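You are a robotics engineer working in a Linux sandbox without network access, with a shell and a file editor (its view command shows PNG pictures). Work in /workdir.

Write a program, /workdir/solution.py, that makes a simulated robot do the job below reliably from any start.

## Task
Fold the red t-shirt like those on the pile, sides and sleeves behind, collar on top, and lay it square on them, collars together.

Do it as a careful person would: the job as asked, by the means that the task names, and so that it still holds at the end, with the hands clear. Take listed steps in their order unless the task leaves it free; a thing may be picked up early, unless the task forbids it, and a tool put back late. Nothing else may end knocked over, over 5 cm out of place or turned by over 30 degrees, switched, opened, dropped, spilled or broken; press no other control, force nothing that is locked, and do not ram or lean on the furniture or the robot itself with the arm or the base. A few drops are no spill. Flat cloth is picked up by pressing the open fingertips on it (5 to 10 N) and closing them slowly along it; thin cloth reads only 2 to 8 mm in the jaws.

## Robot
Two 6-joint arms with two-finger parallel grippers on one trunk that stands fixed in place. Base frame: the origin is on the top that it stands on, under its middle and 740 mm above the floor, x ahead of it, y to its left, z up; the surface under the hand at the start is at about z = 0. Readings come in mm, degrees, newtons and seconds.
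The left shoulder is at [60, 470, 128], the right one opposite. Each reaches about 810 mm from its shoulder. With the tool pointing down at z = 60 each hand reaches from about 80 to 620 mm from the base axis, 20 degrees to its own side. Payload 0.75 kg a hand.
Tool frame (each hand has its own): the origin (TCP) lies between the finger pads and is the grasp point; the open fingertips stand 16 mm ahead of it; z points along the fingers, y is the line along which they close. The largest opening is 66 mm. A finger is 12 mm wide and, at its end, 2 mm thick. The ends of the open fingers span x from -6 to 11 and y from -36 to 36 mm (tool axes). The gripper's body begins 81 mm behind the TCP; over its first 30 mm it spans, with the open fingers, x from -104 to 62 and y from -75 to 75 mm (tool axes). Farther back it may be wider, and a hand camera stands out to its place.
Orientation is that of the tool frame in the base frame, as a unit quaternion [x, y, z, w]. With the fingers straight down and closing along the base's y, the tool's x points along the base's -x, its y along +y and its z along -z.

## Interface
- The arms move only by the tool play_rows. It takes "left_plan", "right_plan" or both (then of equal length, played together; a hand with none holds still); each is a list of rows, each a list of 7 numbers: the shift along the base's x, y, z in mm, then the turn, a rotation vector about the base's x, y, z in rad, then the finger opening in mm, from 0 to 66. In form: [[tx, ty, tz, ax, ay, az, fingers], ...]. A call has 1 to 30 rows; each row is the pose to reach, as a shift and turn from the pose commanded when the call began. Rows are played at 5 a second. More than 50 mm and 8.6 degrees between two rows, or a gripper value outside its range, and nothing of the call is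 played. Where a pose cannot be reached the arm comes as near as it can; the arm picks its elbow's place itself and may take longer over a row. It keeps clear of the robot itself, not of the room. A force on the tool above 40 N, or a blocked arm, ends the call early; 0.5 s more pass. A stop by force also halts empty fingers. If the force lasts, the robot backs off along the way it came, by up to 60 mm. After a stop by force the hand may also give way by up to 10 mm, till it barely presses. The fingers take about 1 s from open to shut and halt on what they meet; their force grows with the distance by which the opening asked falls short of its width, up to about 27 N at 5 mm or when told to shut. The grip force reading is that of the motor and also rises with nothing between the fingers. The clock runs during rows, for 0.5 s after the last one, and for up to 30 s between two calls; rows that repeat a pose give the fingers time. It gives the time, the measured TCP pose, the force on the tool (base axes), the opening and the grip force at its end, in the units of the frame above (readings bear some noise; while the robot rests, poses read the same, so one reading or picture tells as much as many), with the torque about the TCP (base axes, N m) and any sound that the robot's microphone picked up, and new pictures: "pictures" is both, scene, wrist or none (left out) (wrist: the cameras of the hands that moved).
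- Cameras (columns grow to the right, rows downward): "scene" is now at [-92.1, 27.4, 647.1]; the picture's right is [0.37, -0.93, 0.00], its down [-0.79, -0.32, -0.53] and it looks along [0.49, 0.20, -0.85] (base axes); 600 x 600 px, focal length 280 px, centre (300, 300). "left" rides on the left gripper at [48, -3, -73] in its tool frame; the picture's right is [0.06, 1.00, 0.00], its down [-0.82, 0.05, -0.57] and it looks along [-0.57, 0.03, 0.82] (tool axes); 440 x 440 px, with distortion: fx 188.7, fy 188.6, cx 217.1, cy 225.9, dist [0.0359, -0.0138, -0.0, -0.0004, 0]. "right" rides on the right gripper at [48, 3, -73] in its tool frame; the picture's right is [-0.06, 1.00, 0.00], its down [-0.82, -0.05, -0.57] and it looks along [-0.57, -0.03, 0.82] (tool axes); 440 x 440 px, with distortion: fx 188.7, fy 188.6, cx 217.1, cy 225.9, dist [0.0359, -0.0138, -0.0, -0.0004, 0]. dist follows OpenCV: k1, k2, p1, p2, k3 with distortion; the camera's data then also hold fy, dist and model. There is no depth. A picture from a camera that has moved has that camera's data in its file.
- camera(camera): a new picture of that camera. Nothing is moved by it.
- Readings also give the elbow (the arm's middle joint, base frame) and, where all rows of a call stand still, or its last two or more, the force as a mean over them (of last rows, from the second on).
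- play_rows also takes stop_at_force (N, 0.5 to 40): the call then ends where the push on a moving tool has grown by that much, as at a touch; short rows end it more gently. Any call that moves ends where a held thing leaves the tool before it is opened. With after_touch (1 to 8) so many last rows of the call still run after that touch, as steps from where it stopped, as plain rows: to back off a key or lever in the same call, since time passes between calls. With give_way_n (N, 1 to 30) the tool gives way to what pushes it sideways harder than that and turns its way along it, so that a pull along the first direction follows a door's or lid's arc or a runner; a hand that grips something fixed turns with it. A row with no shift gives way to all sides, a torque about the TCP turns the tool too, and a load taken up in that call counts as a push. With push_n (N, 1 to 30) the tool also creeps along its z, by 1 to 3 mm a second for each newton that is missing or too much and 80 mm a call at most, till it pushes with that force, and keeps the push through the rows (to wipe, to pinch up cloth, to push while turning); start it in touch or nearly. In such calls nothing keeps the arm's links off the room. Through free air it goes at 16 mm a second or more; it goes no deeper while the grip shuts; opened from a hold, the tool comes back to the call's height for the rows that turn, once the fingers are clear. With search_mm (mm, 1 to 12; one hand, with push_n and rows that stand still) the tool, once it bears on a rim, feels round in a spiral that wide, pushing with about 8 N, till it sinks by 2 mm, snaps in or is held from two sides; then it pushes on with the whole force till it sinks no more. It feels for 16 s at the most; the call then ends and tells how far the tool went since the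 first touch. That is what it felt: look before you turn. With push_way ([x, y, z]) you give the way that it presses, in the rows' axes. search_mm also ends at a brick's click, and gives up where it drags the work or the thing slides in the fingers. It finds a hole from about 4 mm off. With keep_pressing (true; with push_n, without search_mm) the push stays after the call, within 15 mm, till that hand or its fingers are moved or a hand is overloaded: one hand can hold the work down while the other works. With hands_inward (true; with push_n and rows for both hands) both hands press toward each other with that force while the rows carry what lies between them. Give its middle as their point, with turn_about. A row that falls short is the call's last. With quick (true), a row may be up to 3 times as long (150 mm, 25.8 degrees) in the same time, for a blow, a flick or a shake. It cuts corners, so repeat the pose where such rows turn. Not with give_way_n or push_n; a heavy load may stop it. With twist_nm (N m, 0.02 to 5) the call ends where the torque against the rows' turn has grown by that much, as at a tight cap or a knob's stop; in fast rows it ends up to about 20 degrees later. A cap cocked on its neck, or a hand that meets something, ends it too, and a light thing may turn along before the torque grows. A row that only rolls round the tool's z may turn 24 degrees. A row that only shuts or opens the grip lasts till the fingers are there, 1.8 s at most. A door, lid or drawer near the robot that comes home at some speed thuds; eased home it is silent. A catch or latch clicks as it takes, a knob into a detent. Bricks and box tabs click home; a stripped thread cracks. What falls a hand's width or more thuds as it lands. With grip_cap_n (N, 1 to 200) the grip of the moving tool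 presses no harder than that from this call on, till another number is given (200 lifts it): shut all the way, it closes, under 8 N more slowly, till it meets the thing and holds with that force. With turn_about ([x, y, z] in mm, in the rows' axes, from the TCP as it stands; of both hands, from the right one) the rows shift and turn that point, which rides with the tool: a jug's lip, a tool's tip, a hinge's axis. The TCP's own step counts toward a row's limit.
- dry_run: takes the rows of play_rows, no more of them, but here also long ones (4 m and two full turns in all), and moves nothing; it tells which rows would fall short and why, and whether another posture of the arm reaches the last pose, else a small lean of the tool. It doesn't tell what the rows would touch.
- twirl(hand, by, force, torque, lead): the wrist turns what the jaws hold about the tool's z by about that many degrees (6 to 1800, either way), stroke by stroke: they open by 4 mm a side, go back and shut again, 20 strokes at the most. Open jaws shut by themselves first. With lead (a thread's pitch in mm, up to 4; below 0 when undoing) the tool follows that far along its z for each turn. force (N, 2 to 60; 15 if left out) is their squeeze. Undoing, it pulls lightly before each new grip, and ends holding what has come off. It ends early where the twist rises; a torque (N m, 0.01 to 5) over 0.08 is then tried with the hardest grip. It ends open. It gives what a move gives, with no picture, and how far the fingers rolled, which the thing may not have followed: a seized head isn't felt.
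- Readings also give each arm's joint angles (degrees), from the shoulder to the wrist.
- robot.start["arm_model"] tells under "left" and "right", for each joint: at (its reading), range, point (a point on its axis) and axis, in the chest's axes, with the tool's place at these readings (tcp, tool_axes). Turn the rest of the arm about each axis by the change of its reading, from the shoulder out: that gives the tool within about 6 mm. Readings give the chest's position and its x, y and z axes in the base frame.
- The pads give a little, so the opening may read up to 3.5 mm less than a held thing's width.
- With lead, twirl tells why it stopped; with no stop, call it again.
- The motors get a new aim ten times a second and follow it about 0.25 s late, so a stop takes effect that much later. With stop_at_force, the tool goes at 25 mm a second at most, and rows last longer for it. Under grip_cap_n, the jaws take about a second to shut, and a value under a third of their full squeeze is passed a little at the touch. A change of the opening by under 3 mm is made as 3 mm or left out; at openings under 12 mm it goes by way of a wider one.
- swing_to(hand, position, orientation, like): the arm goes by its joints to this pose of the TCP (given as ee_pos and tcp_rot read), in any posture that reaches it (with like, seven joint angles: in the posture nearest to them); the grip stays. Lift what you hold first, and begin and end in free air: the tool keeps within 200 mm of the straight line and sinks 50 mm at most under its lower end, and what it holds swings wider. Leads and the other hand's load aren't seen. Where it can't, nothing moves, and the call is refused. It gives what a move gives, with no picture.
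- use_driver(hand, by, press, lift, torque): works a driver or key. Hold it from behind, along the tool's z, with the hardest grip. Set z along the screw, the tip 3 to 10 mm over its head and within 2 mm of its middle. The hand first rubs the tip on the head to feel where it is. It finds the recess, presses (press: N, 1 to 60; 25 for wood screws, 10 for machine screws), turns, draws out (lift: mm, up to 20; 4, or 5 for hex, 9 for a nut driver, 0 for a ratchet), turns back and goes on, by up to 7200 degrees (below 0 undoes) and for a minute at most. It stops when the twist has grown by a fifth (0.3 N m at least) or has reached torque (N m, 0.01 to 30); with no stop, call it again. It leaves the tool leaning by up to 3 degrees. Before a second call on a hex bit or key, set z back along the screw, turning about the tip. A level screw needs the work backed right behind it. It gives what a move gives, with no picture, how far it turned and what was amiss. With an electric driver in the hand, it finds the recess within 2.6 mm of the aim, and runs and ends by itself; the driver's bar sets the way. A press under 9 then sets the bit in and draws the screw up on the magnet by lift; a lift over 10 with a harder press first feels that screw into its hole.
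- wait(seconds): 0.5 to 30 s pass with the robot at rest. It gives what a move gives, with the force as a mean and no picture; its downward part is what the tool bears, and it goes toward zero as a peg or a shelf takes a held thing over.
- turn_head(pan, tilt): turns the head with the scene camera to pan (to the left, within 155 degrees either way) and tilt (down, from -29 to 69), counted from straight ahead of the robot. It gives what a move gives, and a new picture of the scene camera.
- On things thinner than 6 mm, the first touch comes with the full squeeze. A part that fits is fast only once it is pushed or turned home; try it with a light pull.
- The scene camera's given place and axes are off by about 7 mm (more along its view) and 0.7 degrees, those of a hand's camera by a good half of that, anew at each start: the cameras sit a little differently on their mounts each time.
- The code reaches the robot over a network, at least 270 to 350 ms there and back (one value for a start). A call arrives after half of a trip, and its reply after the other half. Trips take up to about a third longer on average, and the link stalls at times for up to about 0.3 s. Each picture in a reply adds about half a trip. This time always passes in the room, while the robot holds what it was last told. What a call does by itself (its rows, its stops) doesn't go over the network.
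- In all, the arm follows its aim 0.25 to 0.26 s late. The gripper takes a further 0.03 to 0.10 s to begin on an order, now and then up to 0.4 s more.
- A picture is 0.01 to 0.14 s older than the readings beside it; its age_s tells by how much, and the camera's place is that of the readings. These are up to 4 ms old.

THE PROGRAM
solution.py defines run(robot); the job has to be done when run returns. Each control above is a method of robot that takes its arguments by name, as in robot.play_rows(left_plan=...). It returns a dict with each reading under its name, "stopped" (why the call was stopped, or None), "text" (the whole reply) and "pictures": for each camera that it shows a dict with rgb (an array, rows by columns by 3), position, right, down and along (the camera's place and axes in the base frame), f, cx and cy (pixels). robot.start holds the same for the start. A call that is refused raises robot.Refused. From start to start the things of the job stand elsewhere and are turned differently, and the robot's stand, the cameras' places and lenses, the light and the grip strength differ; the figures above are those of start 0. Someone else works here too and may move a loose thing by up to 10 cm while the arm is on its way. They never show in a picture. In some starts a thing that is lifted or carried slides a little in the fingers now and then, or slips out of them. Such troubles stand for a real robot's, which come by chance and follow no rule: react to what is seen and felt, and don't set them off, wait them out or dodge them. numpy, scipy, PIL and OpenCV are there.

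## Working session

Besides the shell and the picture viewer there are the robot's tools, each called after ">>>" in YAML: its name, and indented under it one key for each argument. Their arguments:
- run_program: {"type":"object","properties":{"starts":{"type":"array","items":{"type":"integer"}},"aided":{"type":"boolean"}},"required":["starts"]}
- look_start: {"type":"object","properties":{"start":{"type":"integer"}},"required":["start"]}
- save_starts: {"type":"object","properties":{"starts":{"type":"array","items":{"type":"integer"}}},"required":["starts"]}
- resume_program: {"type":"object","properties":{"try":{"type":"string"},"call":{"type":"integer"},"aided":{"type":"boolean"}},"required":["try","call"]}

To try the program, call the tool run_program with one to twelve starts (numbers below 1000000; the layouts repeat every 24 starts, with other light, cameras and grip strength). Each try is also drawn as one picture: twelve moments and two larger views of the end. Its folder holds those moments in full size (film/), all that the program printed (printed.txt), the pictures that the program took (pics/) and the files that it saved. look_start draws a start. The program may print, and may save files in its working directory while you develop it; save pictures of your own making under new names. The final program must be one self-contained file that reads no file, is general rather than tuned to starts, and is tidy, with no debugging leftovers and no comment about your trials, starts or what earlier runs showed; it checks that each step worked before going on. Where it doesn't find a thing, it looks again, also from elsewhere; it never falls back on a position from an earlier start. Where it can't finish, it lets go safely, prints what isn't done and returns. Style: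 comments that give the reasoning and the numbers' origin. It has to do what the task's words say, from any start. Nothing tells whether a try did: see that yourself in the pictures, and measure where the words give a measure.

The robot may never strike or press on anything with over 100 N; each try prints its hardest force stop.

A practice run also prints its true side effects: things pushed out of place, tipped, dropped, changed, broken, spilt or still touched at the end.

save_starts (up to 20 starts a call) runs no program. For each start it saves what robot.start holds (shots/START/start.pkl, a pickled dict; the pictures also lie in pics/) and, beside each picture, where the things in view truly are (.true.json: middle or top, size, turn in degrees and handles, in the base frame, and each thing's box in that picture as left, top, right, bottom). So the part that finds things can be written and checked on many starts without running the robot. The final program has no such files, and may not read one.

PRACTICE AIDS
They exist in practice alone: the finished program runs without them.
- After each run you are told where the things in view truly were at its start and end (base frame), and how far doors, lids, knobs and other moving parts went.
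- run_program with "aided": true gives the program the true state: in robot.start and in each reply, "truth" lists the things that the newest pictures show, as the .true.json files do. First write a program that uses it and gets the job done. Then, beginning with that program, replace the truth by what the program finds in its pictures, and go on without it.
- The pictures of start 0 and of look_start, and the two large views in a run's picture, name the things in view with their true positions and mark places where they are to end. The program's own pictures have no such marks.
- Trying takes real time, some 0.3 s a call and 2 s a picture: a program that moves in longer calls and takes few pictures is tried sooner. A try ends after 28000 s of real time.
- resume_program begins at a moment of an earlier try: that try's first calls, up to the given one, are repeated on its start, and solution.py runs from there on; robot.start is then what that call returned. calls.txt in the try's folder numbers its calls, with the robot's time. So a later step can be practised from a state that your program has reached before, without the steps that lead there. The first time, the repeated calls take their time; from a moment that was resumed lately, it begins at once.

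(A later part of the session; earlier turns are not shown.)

>>> run_program:
  starts: [96,98,100,101,103,105,106,111,114,116,118,119]
  aided: true

```text
start 96: the program ran to its end; ended at 266 s after 79 calls; force stops 0; side effects: child tee is still touched; picture: runs/024_start96/film.png
truly, at the start (base frame, mm): red t-shirt middle [222.0, 184.0, 32.0], its own corners (two of the hem, then the upper outer ends) [[177.0, 192.0, 2.0], [220.0, 171.0, 1.0], [262.0, 101.0, 1.0], [225.0, 293.0, 4.0]], the middle of its top edge [276.0, 205.0, 2.0], 21% lying open; softener bottle middle [600.0, -510.0, 125.0], turned -98.0 degrees; laundry soap middle [610.0, -400.0, 18.0], turned -78.0 degrees; folded blue t-shirt middle [255.0, -141.0, 31.0], turned -99.0 degrees; folded green t-shirt middle [252.0, -154.0, 10.0], turned -101.0 degrees
truly, at the end (base frame, mm): red t-shirt middle [256.0, -142.0, 71.0], its own corners (two of the hem, then the upper outer ends) [[319.0, -114.0, 43.0], [305.0, -142.0, 43.0], [313.0, -114.0, 54.0], [279.0, -190.0, 59.0]], the middle of its top edge [372.0, -170.0, 31.0], 22% lying open; folded blue t-shirt middle [255.0, -141.0, 31.0], turned -99.0 degrees; folded green t-shirt middle [252.0, -154.0, 10.0], turned -101.0 degrees
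the first side did not come out right 83; time

start 98: the program ran to its end; ended at 188 s after 58 calls; force stops 0; side effects: none; picture: runs/024_start98/film.png
truly, at the start (base frame, mm): red t-shirt middle [51.0, 211.0, 32.0], its own corners (two of the hem, then the upper outer ends) [[5.0, 208.0, 2.0], [52.0, 197.0, 1.0], [110.0, 141.0, 1.0], [26.0, 317.0, 4.0]], the middle of its top edge [97.0, 245.0, 2.0], 21% lying open; softener bottle middle [500.0, -510.0, 125.0], turned -98.0 degrees; laundry soap middle [510.0, -400.0, 18.0], turned -78.0 degrees; plastic bowl middle [440.0, 650.0, 48.0], turned -90.0 degrees; folded blue t-shirt middle [176.0, -184.0, 31.0], turned -64.0 degrees; folded green t-shirt middle [178.0, -194.0, 10.0], turned -67.0 degrees
truly, at the end (base frame, mm): red t-shirt middle [162.0, -182.0, 56.0], its own corners (two of the hem, then the upper outer ends) [[217.0, -115.0, 47.0], [252.0, -175.0, 43.0], [202.0, -108.0, 63.0], [179.0, -184.0, 49.0]], the middle of its top edge [259.0, -116.0, 43.0], 27% lying open; plastic bowl middle [440.0, 650.0, 48.0], turned -90.0 degrees; softener bottle middle [500.0, -510.0, 125.0], turned -98.0 degrees; folded blue t-shirt middle [176.0, -184.0, 31.0], turned -64.0 degrees; folded green t-shirt middle [178.0, -194.0, 10.0], turned -67.0 degrees; laundry soap middle [510.0, -400.0, 18.0], turned -78.0 degrees
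done 187.0 0;

start 100: the program ran to its end; ended at 218 s after 63 calls; force stops 0; side effects: none; picture: runs/024_start100/film.png
truly, at the start (base frame, mm): red t-shirt middle [93.0, 211.0, 32.0], its own corners (two of the hem, then the upper outer ends) [[48.0, 223.0, 2.0], [89.0, 197.0, 1.0], [125.0, 125.0, 1.0], [105.0, 319.0, 4.0]], the middle of its top edge [148.0, 227.0, 2.0], 21% lying open; softener bottle middle [500.0, -510.0, 125.0], turned -98.0 degrees; laundry soap middle [510.0, -400.0, 18.0], turned -78.0 degrees; plastic bowl middle [440.0, 650.0, 48.0], turned -90.0 degrees; folded blue t-shirt middle [79.0, -213.0, 31.0], turned -97.0 degrees
truly, at the end (base frame, mm): red t-shirt middle [78.0, -209.0, 55.0], its own corners (two of the hem, then the upper outer ends) [[153.0, -171.0, 55.0], [158.0, -249.0, 46.0], [151.0, -161.0, 63.0], [136.0, -181.0, 55.0]], the middle of its top edge [192.0, -231.0, 40.0], 27% lying open; plastic bowl middle [440.0, 650.0, 48.0], turned -90.0 degrees; softener bottle middle [500.0, -510.0, 125.0], turned -98.0 degrees; folded blue t-shirt middle [79.0, -213.0, 31.0], turned -97.0 degrees; folded green t-shirt middle [76.0, -228.0, 10.0], turned -100.0 degrees; laundry soap middle [510.0, -400.0, 18.0], turned -78.0 degrees
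done 217.3 0;

start 101: the program ran to its end; ended at 175 s after 55 calls; force stops 0; side effects: none; picture: runs/024_start101/film.png
truly, at the start (base frame, mm): red t-shirt middle [141.0, 243.0, 32.0], its own corners (two of the hem, then the upper outer ends) [[100.0, 264.0, 2.0], [135.0, 230.0, 1.0], [153.0, 151.0, 1.0], [177.0, 345.0, 4.0]], the middle of its top edge [198.0, 246.0, 2.0], 21% lying open; softener bottle middle [550.0, -460.0, 125.0], turned -98.0 degrees; laundry soap middle [560.0, -350.0, 18.0], turned -78.0 degrees; plastic bowl middle [490.0, 700.0, 48.0], turned -90.0 degrees
truly, at the end (base frame, mm): red t-shirt middle [226.0, -72.0, 60.0], its own corners (two of the hem, then the upper outer ends) [[318.0, -71.0, 45.0], [283.0, -127.0, 49.0], [301.0, -48.0, 69.0], [231.0, -123.0, 51.0]], the middle of its top edge [320.0, -122.0, 43.0], 24% lying open; plastic bowl middle [490.0, 700.0, 48.0], turned -90.0 degrees; softener bottle middle [550.0, -460.0, 125.0], turned -98.0 degrees; folded blue t-shirt middle [234.0, -85.0, 31.0], turned -114.0 degrees; laundry soap middle [560.0, -350.0, 18.0], turned -78.0 degrees; folded green t-shirt middle [228.0, -86.0, 10.0], turned -117.0 degrees
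done 173.3 0;

start 103: the program ran to its end; ended at 266 s after 68 calls; force stops 0; side effects: child tee is still touched; picture: runs/024_start103/film.png
truly, at the start (base frame, mm): red t-shirt middle [105.0, 160.0, 32.0], its own corners (two of the hem, then the upper outer ends) [[58.0, 159.0, 2.0], [105.0, 145.0, 1.0], [158.0, 85.0, 1.0], [87.0, 267.0, 4.0]], the middle of its top edge [153.0, 189.0, 2.0], 21% lying open; softener bottle middle [550.0, -560.0, 125.0], turned -98.0 degrees; laundry soap middle [560.0, -450.0, 18.0], turned -78.0 degrees; plastic bowl middle [490.0, 600.0, 48.0], turned -90.0 degrees
truly, at the end (base frame, mm): red t-shirt middle [524.0, 151.0, 257.0], its own corners (two of the hem, then the upper outer ends) [[523.0, -73.0, 146.0], [551.0, -60.0, 316.0], [561.0, 267.0, 224.0], [506.0, 252.0, 44.0]], the middle of its top edge [525.0, 346.0, 288.0], 16% lying open; plastic bowl middle [490.0, 600.0, 48.0], turned -90.0 degrees
the collar did not come to lie open 93; time

start 105: the program ran to its end; ended at 169 s after 55 calls; force stops 0; side effects: none; picture: runs/024_start105/film.png
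truly, at the start (base frame, mm): red t-shirt middle [22.0, 209.0, 32.0], its own corners (two of the hem, then the upper outer ends) [[-20.0, 227.0, 2.0], [17.0, 196.0, 1.0], [41.0, 119.0, 1.0], [50.0, 314.0, 4.0]], the middle of its top edge [79.0, 216.0, 2.0], 21% lying open; softener bottle middle [500.0, -510.0, 125.0], turned -98.0 degrees; laundry soap middle [510.0, -400.0, 18.0], turned -78.0 degrees; plastic bowl middle [440.0, 650.0, 48.0], turned -90.0 degrees
truly, at the end (base frame, mm): red t-shirt middle [75.0, -184.0, 59.0], its own corners (two of the hem, then the upper outer ends) [[146.0, -154.0, 52.0], [144.0, -181.0, 53.0], [133.0, -119.0, 58.0], [115.0, -203.0, 54.0]], the middle of its top edge [186.0, -176.0, 43.0], 22% lying open; plastic bowl middle [440.0, 650.0, 48.0], turned -90.0 degrees; softener bottle middle [500.0, -510.0, 125.0], turned -98.0 degrees; folded blue t-shirt middle [86.0, -187.0, 31.0], turned -93.0 degrees; laundry soap middle [510.0, -400.0, 18.0], turned -78.0 degrees; folded green t-shirt middle [84.0, -198.0, 10.0], turned -95.0 degrees
the shirt is not the size of the others 168;

start 106: the program ran to its end; ended at 187 s after 58 calls; force stops 0; side effects: none; picture: runs/024_start106/film.png
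truly, at the start (base frame, mm): red t-shirt middle [144.0, 50.0, 32.0], its own corners (two of the hem, then the upper outer ends) [[98.0, 50.0, 2.0], [144.0, 36.0, 1.0], [198.0, -26.0, 1.0], [128.0, 157.0, 4.0]], the middle of its top edge [194.0, 79.0, 2.0], 21% lying open; softener bottle middle [550.0, -560.0, 125.0], turned -98.0 degrees; laundry soap middle [560.0, -450.0, 18.0], turned -78.0 degrees; plastic bowl middle [490.0, 600.0, 48.0], turned -90.0 degrees; folded blue t-shirt middle [70.0, -214.0, 31.0], turned -88.0 degrees
truly, at the end (base frame, mm): red t-shirt middle [54.0, -208.0, 54.0], its own corners (two of the hem, then the upper outer ends) [[110.0, -148.0, 45.0], [141.0, -284.0, 53.0], [152.0, -191.0, 43.0], [81.0, -182.0, 54.0]], the middle of its top edge [178.0, -186.0, 43.0], 31% lying open; plastic bowl middle [490.0, 600.0, 48.0], turned -90.0 degrees; folded blue t-shirt middle [70.0, -214.0, 31.0], turned -88.0 degrees; folded green t-shirt middle [70.0, -222.0, 10.0], turned -91.0 degrees; softener bottle middle [550.0, -560.0, 125.0], turned -98.0 degrees; laundry soap middle [560.0, -450.0, 18.0], turned -78.0 degrees
the shirt does not lie square on the pile, and the shirt is not the size of the others, and something sticks out of the folded shirt, and the collar does not lie open in the middle 186;

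start 111: the program ran to its end; ended at 267 s after 81 calls; force stops 0; side effects: child tee is still touched; picture: runs/024_start111/film.png
truly, at the start (base frame, mm): red t-shirt middle [112.0, 170.0, 32.0], its own corners (two of the hem, then the upper outer ends) [[68.0, 186.0, 2.0], [107.0, 156.0, 1.0], [135.0, 80.0, 1.0], [134.0, 276.0, 4.0]], the middle of its top edge [168.0, 180.0, 2.0], 21% lying open; softener bottle middle [550.0, -560.0, 125.0], turned -98.0 degrees; laundry soap middle [560.0, -450.0, 18.0], turned -78.0 degrees; folded blue t-shirt middle [213.0, -150.0, 31.0], turned -81.0 degrees; plastic bowl middle [490.0, 600.0, 48.0], turned -90.0 degrees; folded green t-shirt middle [215.0, -152.0, 10.0], turned -83.0 degrees
truly, at the end (base frame, mm): red t-shirt middle [301.0, -133.0, 153.0], its own corners (two of the hem, then the upper outer ends) [[289.0, -92.0, 49.0], [306.0, -169.0, 68.0], [308.0, -96.0, 88.0], [287.0, -96.0, 99.0]], the middle of its top edge [330.0, -143.0, 39.0], 8% lying open; folded blue t-shirt middle [213.0, -150.0, 31.0], turned -81.0 degrees; folded green t-shirt middle [215.0, -152.0, 10.0], turned -83.0 degrees; laundry soap middle [560.0, -450.0, 18.0], turned -78.0 degrees
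the first side is folded askew 77; time

start 114: the program ran to its end; ended at 190 s after 58 calls; force stops 0; side effects: none; picture: runs/024_start114/film.png
truly, at the start (base frame, mm): red t-shirt middle [92.0, 149.0, 32.0], its own corners (two of the hem, then the upper outer ends) [[47.0, 157.0, 2.0], [90.0, 135.0, 1.0], [131.0, 65.0, 1.0], [95.0, 257.0, 4.0]], the middle of its top edge [146.0, 169.0, 2.0], 21% lying open; softener bottle middle [550.0, -560.0, 125.0], turned -98.0 degrees; laundry soap middle [560.0, -450.0, 18.0], turned -78.0 degrees; folded blue t-shirt middle [138.0, -198.0, 31.0], turned -68.0 degrees; folded green t-shirt middle [140.0, -206.0, 10.0], turned -71.0 degrees
truly, at the end (base frame, mm): red t-shirt middle [126.0, -199.0, 55.0], its own corners (two of the hem, then the upper outer ends) [[183.0, -133.0, 46.0], [213.0, -227.0, 49.0], [181.0, -123.0, 56.0], [160.0, -181.0, 47.0]], the middle of its top edge [236.0, -130.0, 41.0], 29% lying open; plastic bowl middle [490.0, 600.0, 48.0], turned -90.0 degrees; folded blue t-shirt middle [138.0, -198.0, 31.0], turned -68.0 degrees; folded green t-shirt middle [140.0, -206.0, 10.0], turned -71.0 degrees; softener bottle middle [550.0, -560.0, 125.0], turned -98.0 degrees; laundry soap middle [560.0, -450.0, 18.0], turned -78.0 degrees
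something sticks out of the folded shirt, and the collar does not lie open in the middle 189;

start 116: the program ran to its end; ended at 262 s after 77 calls; force stops 0; side effects: child tee is still touched; picture: runs/024_start116/film.png
truly, at the start (base frame, mm): red t-shirt middle [12.0, 156.0, 32.0], its own corners (two of the hem, then the upper outer ends) [[-34.0, 153.0, 2.0], [13.0, 142.0, 1.0], [71.0, 85.0, 1.0], [-12.0, 262.0, 4.0]], the middle of its top edge [59.0, 189.0, 2.0], 21% lying open; softener bottle middle [450.0, -560.0, 125.0], turned -98.0 degrees; laundry soap middle [460.0, -450.0, 18.0], turned -78.0 degrees; plastic bowl middle [390.0, 600.0, 48.0], turned -90.0 degrees
truly, at the end (base frame, mm): red t-shirt middle [2.0, -222.0, 67.0], its own corners (two of the hem, then the upper outer ends) [[70.0, -184.0, 46.0], [51.0, -309.0, 48.0], [94.0, -245.0, 47.0], [18.0, -259.0, 47.0]], the middle of its top edge [122.0, -233.0, 41.0], 27% lying open; folded blue t-shirt middle [0.0, -233.0, 31.0], turned -109.0 degrees; folded green t-shirt middle [-5.0, -239.0, 10.0], turned -112.0 degrees
the first side is folded askew 78; time

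start 118: the program ran to its end; ended at 206 s after 64 calls; force stops 0; side effects: none; picture: runs/024_start118/film.png
truly, at the start (base frame, mm): red t-shirt middle [152.0, 136.0, 32.0], its own corners (two of the hem, then the upper outer ends) [[107.0, 145.0, 2.0], [149.0, 122.0, 1.0], [188.0, 51.0, 1.0], [159.0, 244.0, 4.0]], the middle of its top edge [206.0, 154.0, 2.0], 21% lying open; softener bottle middle [550.0, -460.0, 125.0], turned -98.0 degrees; laundry soap middle [560.0, -350.0, 18.0], turned -78.0 degrees; plastic bowl middle [490.0, 700.0, 48.0], turned -90.0 degrees
truly, at the end (base frame, mm): red t-shirt middle [91.0, -180.0, 57.0], its own corners (two of the hem, then the upper outer ends) [[150.0, -107.0, 43.0], [137.0, -281.0, 46.0], [196.0, -177.0, 43.0], [120.0, -196.0, 58.0]], the middle of its top edge [205.0, -187.0, 42.0], 29% lying open; plastic bowl middle [490.0, 700.0, 48.0], turned -90.0 degrees; folded blue t-shirt middle [93.0, -181.0, 31.0], turned -94.0 degrees; softener bottle middle [550.0, -460.0, 125.0], turned -98.0 degrees; folded green t-shirt middle [91.0, -193.0, 10.0], turned -97.0 degrees; laundry soap middle [560.0, -350.0, 18.0], turned -78.0 degrees
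the shirt does not lie square on the pile, and the shirt is not the size of the others, and something sticks out of the folded shirt 205;

start 119: the program ran to its end; ended at 265 s after 75 calls; force stops 0; side effects: child tee is still touched; picture: runs/024_start119/film.png
truly, at the start (base frame, mm): red t-shirt middle [85.0, 159.0, 32.0], its own corners (two of the hem, then the upper outer ends) [[39.0, 159.0, 2.0], [85.0, 145.0, 1.0], [138.0, 83.0, 1.0], [71.0, 266.0, 4.0]], the middle of its top edge [135.0, 187.0, 2.0], 21% lying open; softener bottle middle [550.0, -560.0, 125.0], turned -98.0 degrees; laundry soap middle [560.0, -450.0, 18.0], turned -78.0 degrees; plastic bowl middle [490.0, 600.0, 48.0], turned -90.0 degrees; folded blue t-shirt middle [104.0, -200.0, 31.0], turned -69.0 degrees; folded green t-shirt middle [107.0, -207.0, 10.0], turned -72.0 degrees
truly, at the end (base frame, mm): red t-shirt middle [376.0, 118.0, 13.0], its own corners (two of the hem, then the upper outer ends) [[465.0, 380.0, 9.0], [320.0, 166.0, 2.0], [455.0, -96.0, 104.0], [212.0, 211.0, 14.0]], the middle of its top edge [285.0, -12.0, 2.0], 61% lying open; folded blue t-shirt middle [104.0, -200.0, 31.0], turned -69.0 degrees; folded green t-shirt middle [107.0, -207.0, 10.0], turned -72.0 degrees; laundry soap middle [560.0, -450.0, 18.0], turned -78.0 degrees
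the first side did not come out right 118; time
```

```bash
cd /workdir; cp -r src dev/src_024; for d in runs/024_*; do echo "== $d"; grep -E "ATTEMPT|SETBACK|DONE|miss|final size|see the|TANGLED|WRONG|stopped|REFUSED|PILE MOVED" $d/log.txt | sed -e 's/from \[[^]]*\] [-0-9]*//' -e 's/\.0//g' | cut -c1-215; done
```

```text
== runs/024_start100
  3.5 #2 ATTEMPT 0 {'relay': 6}
105 #28 see the first side [271. 389.] -91  3.4 [[-58, -61, -64, -63, -64], [186, 236, 163, 158, 155]] [[88, 23, 14], [425, 438, 437]]
133.8 #36 see the second side [303. 380.] -94  2.6 [[-79, -77, -75, -72, -70], [79, 76, 78, 74, 69]] [[16, 18, 20], [436, 432, 430]]
149.8 #42 see the second side [ 75. 154.] -38  1.8 [[-78, -74, -75, -72, -69], [78, 75, 77, 73, 69]] [[7, 11, 12], [441, 431, 435]]
149.8 #42 see the second side [ 75. 154.] -38  1.8 [[-78, -74, -75, -72, -69], [78, 75, 77, 73, 69]] [[7, 11, 12], [441, 431, 435]]
177.2 #50 see the half fold [ 80. 124.] -32  4.4 [[-68, -71, nan, nan, nan], [88, 86, nan, nan, nan]] [[8, 11, 9], [208, 216, 217]]
201.2 #57 miss [ 2. 18.] half 212 156 top -6 -70 107
212.1 #60 miss [-2.  2.] half 212 156 top -10 -90 95
217.3 #62 see the shirt on the pile [ 200. -222.] 173  2.5 [[-95, -89, nan, nan, nan], [94, 84, nan, nan, nan]] [[9, 11, 8], [215, 220, 212]]
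217.3 #62 final size [-4.  3.] turn -1 off [[-6, -10], [-2, 1]] hollow 6 collar 3 1.3
217.3 #63 DONE
== runs/024_start101
  3.7 #2 ATTEMPT 0 {'relay': 10}
 82.1 #23 see the first side [342. 496.] -105  3.1 [[-57, -59, -59, -64, -68], [188, 231, 160, 159, 156]] [[95, 22, 14], [435, 434, 436]]
104.1 #31 see the second side [376. 485.] -110  4 [[-77, -76, -71, -69, -69], [66, 70, 73, 69, 69]] [[18, 26, 46], [441, 436, 433]]
121.9 #37 see the second side [ 83. 207.] -23  3.6 [[-78, -74, -71, -71, -72], [67, 70, 74, 73, 68]] [[11, 13, 19], [438, 428, 431]]
121.9 #37 see the second side [ 83. 207.] -23  3.6 [[-78, -74, -71, -71, -72], [67, 70, 74, 73, 68]] [[11, 13, 19], [438, 428, 431]]
144.8 #45 see the half fold [103. 212.] -27  4.8 [[-88, -81, nan, nan, nan], [67, 79, nan, nan, nan]] [[6, 7, 22], [216, 215, 217]]
168.6 #52 miss [ 2. -3.] half 203 155 top -1 -88 81
173.3 #54 see the shirt on the pile [ 327. -124.] 159  6.1 [[-81, -86, nan, nan, nan], [88, 70, nan, nan, nan]] [[0, 26, 18], [206, 218, 180]]
173.3 #54 final size [ -6. -18.] turn 3 off [[-1, -7], [6, -12]] hollow 4 collar 11 2
173.3 #55 DONE
== runs/024_start103
  3.4 #2 ATTEMPT 0 {'relay': 10}
 92.7 #24 SETBACK the collar did not come to lie open
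 97.6 #26 ATTEMPT 1 {'relay': 6}
174.4 #44 WRONG WAY UP
== runs/024_start105
  3.5 #2 ATTEMPT 0 {'relay': 10}
 77.9 #23 see the first side [266. 365.] -92  4.3 [[-71, -62, -58, -54, -59], [188, 243, 163, 157, 156]] [[29, 27, 17], [408, 438, 436]]
 98.8 #31 see the second side [299. 348.] -94  5.7 [[-76, -68, -65, -62, -71], [78, 75, 72, 65, 46]] [[11, 12, 7], [420, 420, 330]]
114.6 #37 see the second side [ 46. 152.] -34  5.2 [[-79, -72, -69, -65, -70], [70, 68, 66, 62, 48]] [[11, 12, 6], [436, 439, 323]]
114.6 #37 see the second side [ 46. 152.] -34  5.2 [[-79, -72, -69, -65, -70], [70, 68, 66, 62, 48]] [[11, 12, 6], [436, 439, 323]]
138.9 #45 see the half fold [ 58. 145.] -29  5.1 [[-88, -85, nan, nan, nan], [60, 62, nan, nan, nan]] [[6, 11, 21], [211, 216, 195]]
163.1 #52 miss [3. 1.] half 204 150 top 0 -81 83
168 #54 see the shirt on the pile [ 190. -184.] 178  5.3 [[-66, -60, nan, nan, nan], [93, 85, nan, nan, nan]] [[7, 13, 10], [162, 217, 205]]
168 #54 final size [ -7. -23.] turn 0 off [[2, -5], [12, -11]] hollow 7 collar -19 0.7
168 #55 SETBACK the shirt is not the size of the others
== runs/024_start106
  3.4 #2 ATTEMPT 0 {'relay': 6}
 84.4 #23 see the first side [292. 385.] -93  2.7 [[-77, -77, -74, -72, -71], [186, 238, 157, 157, 157]] [[11, 16, 7], [446, 440, 439]]
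104.3 #31 see the second side [303. 374.] -93  1.4 [[-80, -79, -76, -72, -69], [83, 76, 75, 74, 68]] [[8, 12, 11], [437, 433, 432]]
121.7 #37 see the second side [63. 16.] -4  2 [[-82, -76, -74, -70, -74], [78, 76, 76, 72, 67]] [[9, 10, 2], [443, 437, 441]]
121.7 #37 see the second side [63. 16.] -4  2 [[-82, -76, -74, -70, -74], [78, 76, 76, 72, 67]] [[9, 10, 2], [443, 437, 441]]
144.8 #45 see the half fold [87.  8.] -2  4.8 [[-80, -79, nan, nan, nan], [79, 82, nan, nan, nan]] [[7, 5, -1], [216, 218, 220]]
168.8 #52 miss [ 4. 15.] half 220 160 top -8 -85 115
180.7 #55 miss [-5.  2.] half 220 160 top -17 -101 106
185.9 #57 see the shirt on the pile [ 180. -228.] 179  7 [[-117, -128, -97, nan, nan], [88, 86, 39, nan, nan]] [[19, -3, 6], [248, 239, 225]]
185.9 #57 final size [26. 38.] turn -4 off [[-14, 12], [-27, 11]] hollow 13 collar -25 0.7
185.9 #58 SETBACK the shirt does not lie square on the pile, and the shirt is not the size of the others, and something sticks out of the folded shirt, and the collar does not lie open in the middle
== runs/024_start111
  3.3 #2 ATTEMPT 0 {'relay': 10}
 76.8 #23 see the first side [295. 451.] -92  3.4 [[-48, -53, -54, -58, -63], [181, 249, 165, 157, 156]] [[342, 22, 14], [435, 437, 435]]
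 76.8 #23 SETBACK the first side is folded askew
 80.5 #25 ATTEMPT 1 {'relay': 6}
176.9 #51 see the first side [323. 442.] -96  3.4 [[-71, -67, -65, -63, -65], [181, 242, 163, 157, 155]] [[24, 21, 9], [440, 439, 434]]
197.2 #59 see the second side [344. 432.] -97  2.7 [[-83, -76, -71, -68, -70], [76, 78, 75, 72, 66]] [[12, 18, 12], [434, 430, 427]]
214.5 #65 see the second side [ 62. 145.] -16  2.3 [[-80, -74, -70, -68, -69], [72, 76, 73, 72, 68]] [[12, 14, 8], [433, 437, 434]]
214.5 #65 see the second side [ 62. 145.] -16  2.3 [[-80, -74, -70, -68, -69], [72, 76, 73, 72, 68]] [[12, 14, 8], [433, 437, 434]]
237.5 #73 see the half fold [ 86. 152.] -20  4.4 [[-86, -78, nan, nan, nan], [67, 79, nan, nan, nan]] [[5, 11, 16], [215, 216, 217]]
261.6 #80 miss [17. -5.] half 210 152 top 11 -96 87
== runs/024_start114
  3.6 #2 ATTEMPT 0 {'relay': 6}
 85 #23 see the first side [307. 384.] -93  3.7 [[-80, -75, -69, -66, -66], [187, 211, 164, 155, 157]] [[21, 22, 7], [442, 437, 437]]
112.9 #34 see the second side [329. 372.] -94  3.2 [[-83, -78, -74, -71, -69], [78, 80, 79, 77, 68]] [[11, 13, 3], [427, 421, 423]]
130.6 #40 see the second side [74. 43.] -6  2.2 [[-81, -75, -72, -72, -74], [75, 77, 77, 74, 68]] [[11, 9, 5], [445, 433, 440]]
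130.6 #40 see the second side [74. 43.] -6  2.2 [[-81, -75, -72, -72, -74], [75, 77, 77, 74, 68]] [[11, 9, 5], [445, 433, 440]]
155.2 #48 see the half fold [96. 26.] -6  6.3 [[-69, -67, nan, nan, nan], [88, 85, nan, nan, nan]] [[0, -9, -11], [214, 216, 217]]
183.3 #55 miss [-6. -2.] half 221 158 top -18 -92 89
188.6 #57 see the shirt on the pile [ 235. -166.] -159  5 [[-86, -86, nan, nan, nan], [103, 84, nan, nan, nan]] [[-7, -14, -10], [215, 218, 209]]
188.6 #57 final size [18.  8.] turn 0 off [[-14, 4], [1, 9]] hollow 13 collar -27 1
188.6 #58 SETBACK something sticks out of the folded shirt, and the collar does not lie open in the middle
== runs/024_start116
  3.7 #2 ATTEMPT 0 {'relay': 6}
 77.7 #23 see the first side [112. 330.] -76  3.8 [[-51, -53, -55, -57, -61], [189, 235, 161, 157, 156]] [[354, 20, 11], [429, 438, 433]]
 77.7 #23 SETBACK the first side is folded askew
 81.1 #25 ATTEMPT 1 {'relay': 10}
164.7 #46 see the first side [129. 323.] -76  2.4 [[-68, -67, -69, -70, -72], [179, 232, 161, 158, 157]] [[31, 15, 4], [439, 436, 435]]
188.6 #54 see the second side [166. 324.] -81  4.2 [[-85, -80, -79, -75, -74], [82, 82, 82, 78, 71]] [[7, 14, 17], [435, 431, 431]]
204.5 #60 see the second side [ 30. 187.] -38  3.4 [[-83, -78, -76, -78, -75], [82, 81, 80, 76, 71]] [[3, 10, 12], [437, 433, 434]]
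204.5 #60 see the second side [ 30. 187.] -38  3.4 [[-83, -78, -76, -78, -75], [82, 81, 80, 76, 71]] [[3, 10, 12], [437, 433, 434]]
228.1 #68 see the half fold [ 41. 175.] -38  3.1 [[-87, -81, nan, nan, nan], [80, 84, nan, nan, nan]] [[2, 9, 15], [213, 215, 219]]
252.7 #75 miss [-10.  21.] half 210 165 top -16 -74 116
== runs/024_start118
  3.3 #2 ATTEMPT 0 {'relay': 6}
 81.7 #23 see the first side [257. 392.] -89  3.6 [[-52, -58, -58, -59, -61], [183, 231, 159, 156, 156]] [[329, 19, 13], [439, 436, 433]]
102.4 #31 see the second side [299. 389.] -93  3.4 [[-78, -76, -71, -68, -69], [75, 74, 75, 70, 68]] [[20, 16, 25], [439, 432, 430]]
119.2 #37 see the second side [ 75. 140.] -18  3.1 [[-78, -75, -73, -70, -71], [72, 71, 74, 72, 68]] [[11, 9, 18], [444, 434, 430]]
119.2 #37 see the second side [ 75. 140.] -18  3.1 [[-78, -75, -73, -70, -71], [72, 71, 74, 72, 68]] [[11, 9, 18], [444, 434, 430]]
143.1 #45 see the half fold [ 90. 118.] -16  5.4 [[-69, -69, nan, nan, nan], [84, 88, nan, nan, nan]] [[9, 6, 10], [210, 217, 219]]
176.8 #55 miss [ 12. -22.] half 212 154 top 5 -101 61
188.3 #58 miss [-9. 13.] half 212 154 top -17 -94 120
199.3 #61 miss [-6.  4.] half 212 154 top -14 -102 110
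204.6 #63 see the shirt on the pile [ 197. -175.] -177  5.9 [[-103, -95, nan, nan, nan], [116, 91, nan, nan, nan]] [[10, 8, 0], [215, 220, 210]]
204.6 #63 final size [ 9. 36.] turn 6 off [[-13, -4], [-19, 16]] hollow 10 collar -6 0.9
204.6 #64 SETBACK the shirt does not lie square on the pile, and the shirt is not the size of the others, and something sticks out of the folded shirt
== runs/024_start119
  3.2 #2 ATTEMPT 0 {'relay': 10}
118.5 #33 see the first side [262. 392.] -91  7.2 [[-56, -59, -57, -57, -52], [179, 224, 177, 224, 171]] [[nan, 16, 7], [nan, 437, 424]]
118.5 #33 SETBACK the first side did not come out right
122 #35 ATTEMPT 1 {'relay': 6}
212.7 #59 TANGLED
== runs/024_start96
  3.4 #2 ATTEMPT 0 {'relay': 6}
 83.2 #23 see the first side [310. 443.] -92  5.9 [[-67, -67, -63, -64, -68], [182, 230, 174, 221, 159]] [[32, 11, 11], [443, 436, 422]]
 83.2 #23 SETBACK the first side did not come out right
 86.8 #25 ATTEMPT 1 {'relay': 10}
178.5 #51 see the first side [307. 444.] -92  3.2 [[-68, -69, -67, -66, -64], [183, 227, 160, 157, 157]] [[24, 11, 7], [425, 449, 444]]
202.9 #59 see the second side [335. 431.] -96  2.4 [[-79, -79, -75, -71, -69], [79, 79, 76, 73, 69]] [[-5, 3, 1], [438, 441, 434]]
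220 #65 see the second side [ 77. 139.] -15  3.4 [[-74, -74, -71, -72, -68], [74, 74, 71, 71, 69]] [[-10, -5, 5], [450, 440, 437]]
220 #65 see the second side [ 77. 139.] -15  3.4 [[-74, -74, -71, -72, -68], [74, 74, 71, 71, 69]] [[-10, -5, 5], [450, 440, 437]]
243 #73 see the half fold [101. 144.] -16  6.4 [[-89, -87, nan, nan, nan], [62, 62, nan, nan, nan]] [[-8, -8, 11], [214, 216, 220]]
== runs/024_start98
  3.5 #2 ATTEMPT 0 {'relay': 6}
 84.5 #23 see the first side [340. 414.] -111  3.1 [[-76, -74, -72, -72, -76], [178, 226, 161, 159, 158]] [[13, 20, 9], [438, 435, 435]]
106.7 #31 see the second side [356. 393.] -115  4.4 [[-83, -79, -74, -73, -74], [88, 85, 84, 82, 73]] [[11, 14, 11], [433, 429, 428]]
123.8 #37 see the second side [ 57. 179.] -32  4.1 [[-82, -78, -73, -73, -77], [84, 84, 83, 80, 73]] [[12, 12, 10], [432, 429, 433]]
123.8 #37 see the second side [ 57. 179.] -32  4.1 [[-82, -78, -73, -73, -77], [84, 84, 83, 80, 73]] [[12, 12, 10], [432, 429, 433]]
146.6 #45 see the half fold [ 76. 169.] -32  3.5 [[-87, -85, nan, nan, nan], [79, 81, nan, nan, nan]] [[8, 13, 17], [210, 212, 217]]
170.7 #52 miss [  4. -15.] half 207 164 top -1 -106 75
182.1 #55 miss [-0. -4.] half 207 164 top -5 -98 89
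187 #57 see the shirt on the pile [ 278. -121.] -152  2.4 [[-93, -87, nan, nan, nan], [95, 87, nan, nan, nan]] [[3, 11, 11], [213, 216, 215]]
187 #57 final size [-4.  2.] turn 2 off [[-2, -7], [-7, -5]] hollow 3 collar -17 0.8
187 #58 DONE
```

```bash
cd /workdir; cat tools/snaps.py | head -30; python3 tools/snaps.py 024 'held,0' 'held,1' 'held,2' 'final' -s 98 100 101 105 106 114 118 96 -c 8 -k 1.4
```

```text
# usage: snaps.py run tag[,nth] ... : tiles the debug snapshots; one row per start unless -c is given
import argparse,re
exec(open('/workdir/tools/lib2.py').read())
ap=argparse.ArgumentParser(); ap.add_argument('run',type=int); ap.add_argument('tags',nargs='+'); ap.add_argument('-s',default=''); ap.add_argument('-c',type=int,default=0)
ap.add_argument('-k',type=float,default=1); ap.add_argument('-o',default='out/a.png'); ap.add_argument('-p',action='store_true')
a=ap.parse_args(); ims=[]
for d in runs(a.run):
    if a.s and str(num(d)) not in a.s.split(','): continue
    for tag in a.tags:
        t,_,n=tag.partition(','); fs=sorted(f for f in glob.glob(d+'/snap_*.jpg') if re.fullmatch(t,os.path.basename(f)[9:-4]))
        if n: fs=fs[int(n):][:1]
        for f in fs: ims.append(label(cv2.imread(f)[:,:,::-1].copy(),f'{num(d)} {os.path.basename(f)[5:-4].lstrip("0")}',0.42))
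        if not fs and a.p: ims.append(np.zeros((10,10,3),np.uint8))
tile(ims,a.c or 4,a.o,a.k)usage: snaps.py [-h] [-s S] [-c C] [-k K] [-o O] [-p] run tags [tags ...]
snaps.py: error: unrecognized arguments: 100 101 105 106 114 118 96
```

```bash
cd /workdir; python3 tools/snaps.py 024 'the_half_fold' 'held,0' 'held,1' 'held,2' 'final' -s 98,100,106,118 -c 5 -k 1 -p -o out/a0.png; python3 tools/snaps.py 024 'held,0' 'held,1' 'held,2' 'final' -s 98,100,106,118,101,105,114 -c 8 -k 1.45 -p
```

```text
(no output)
```

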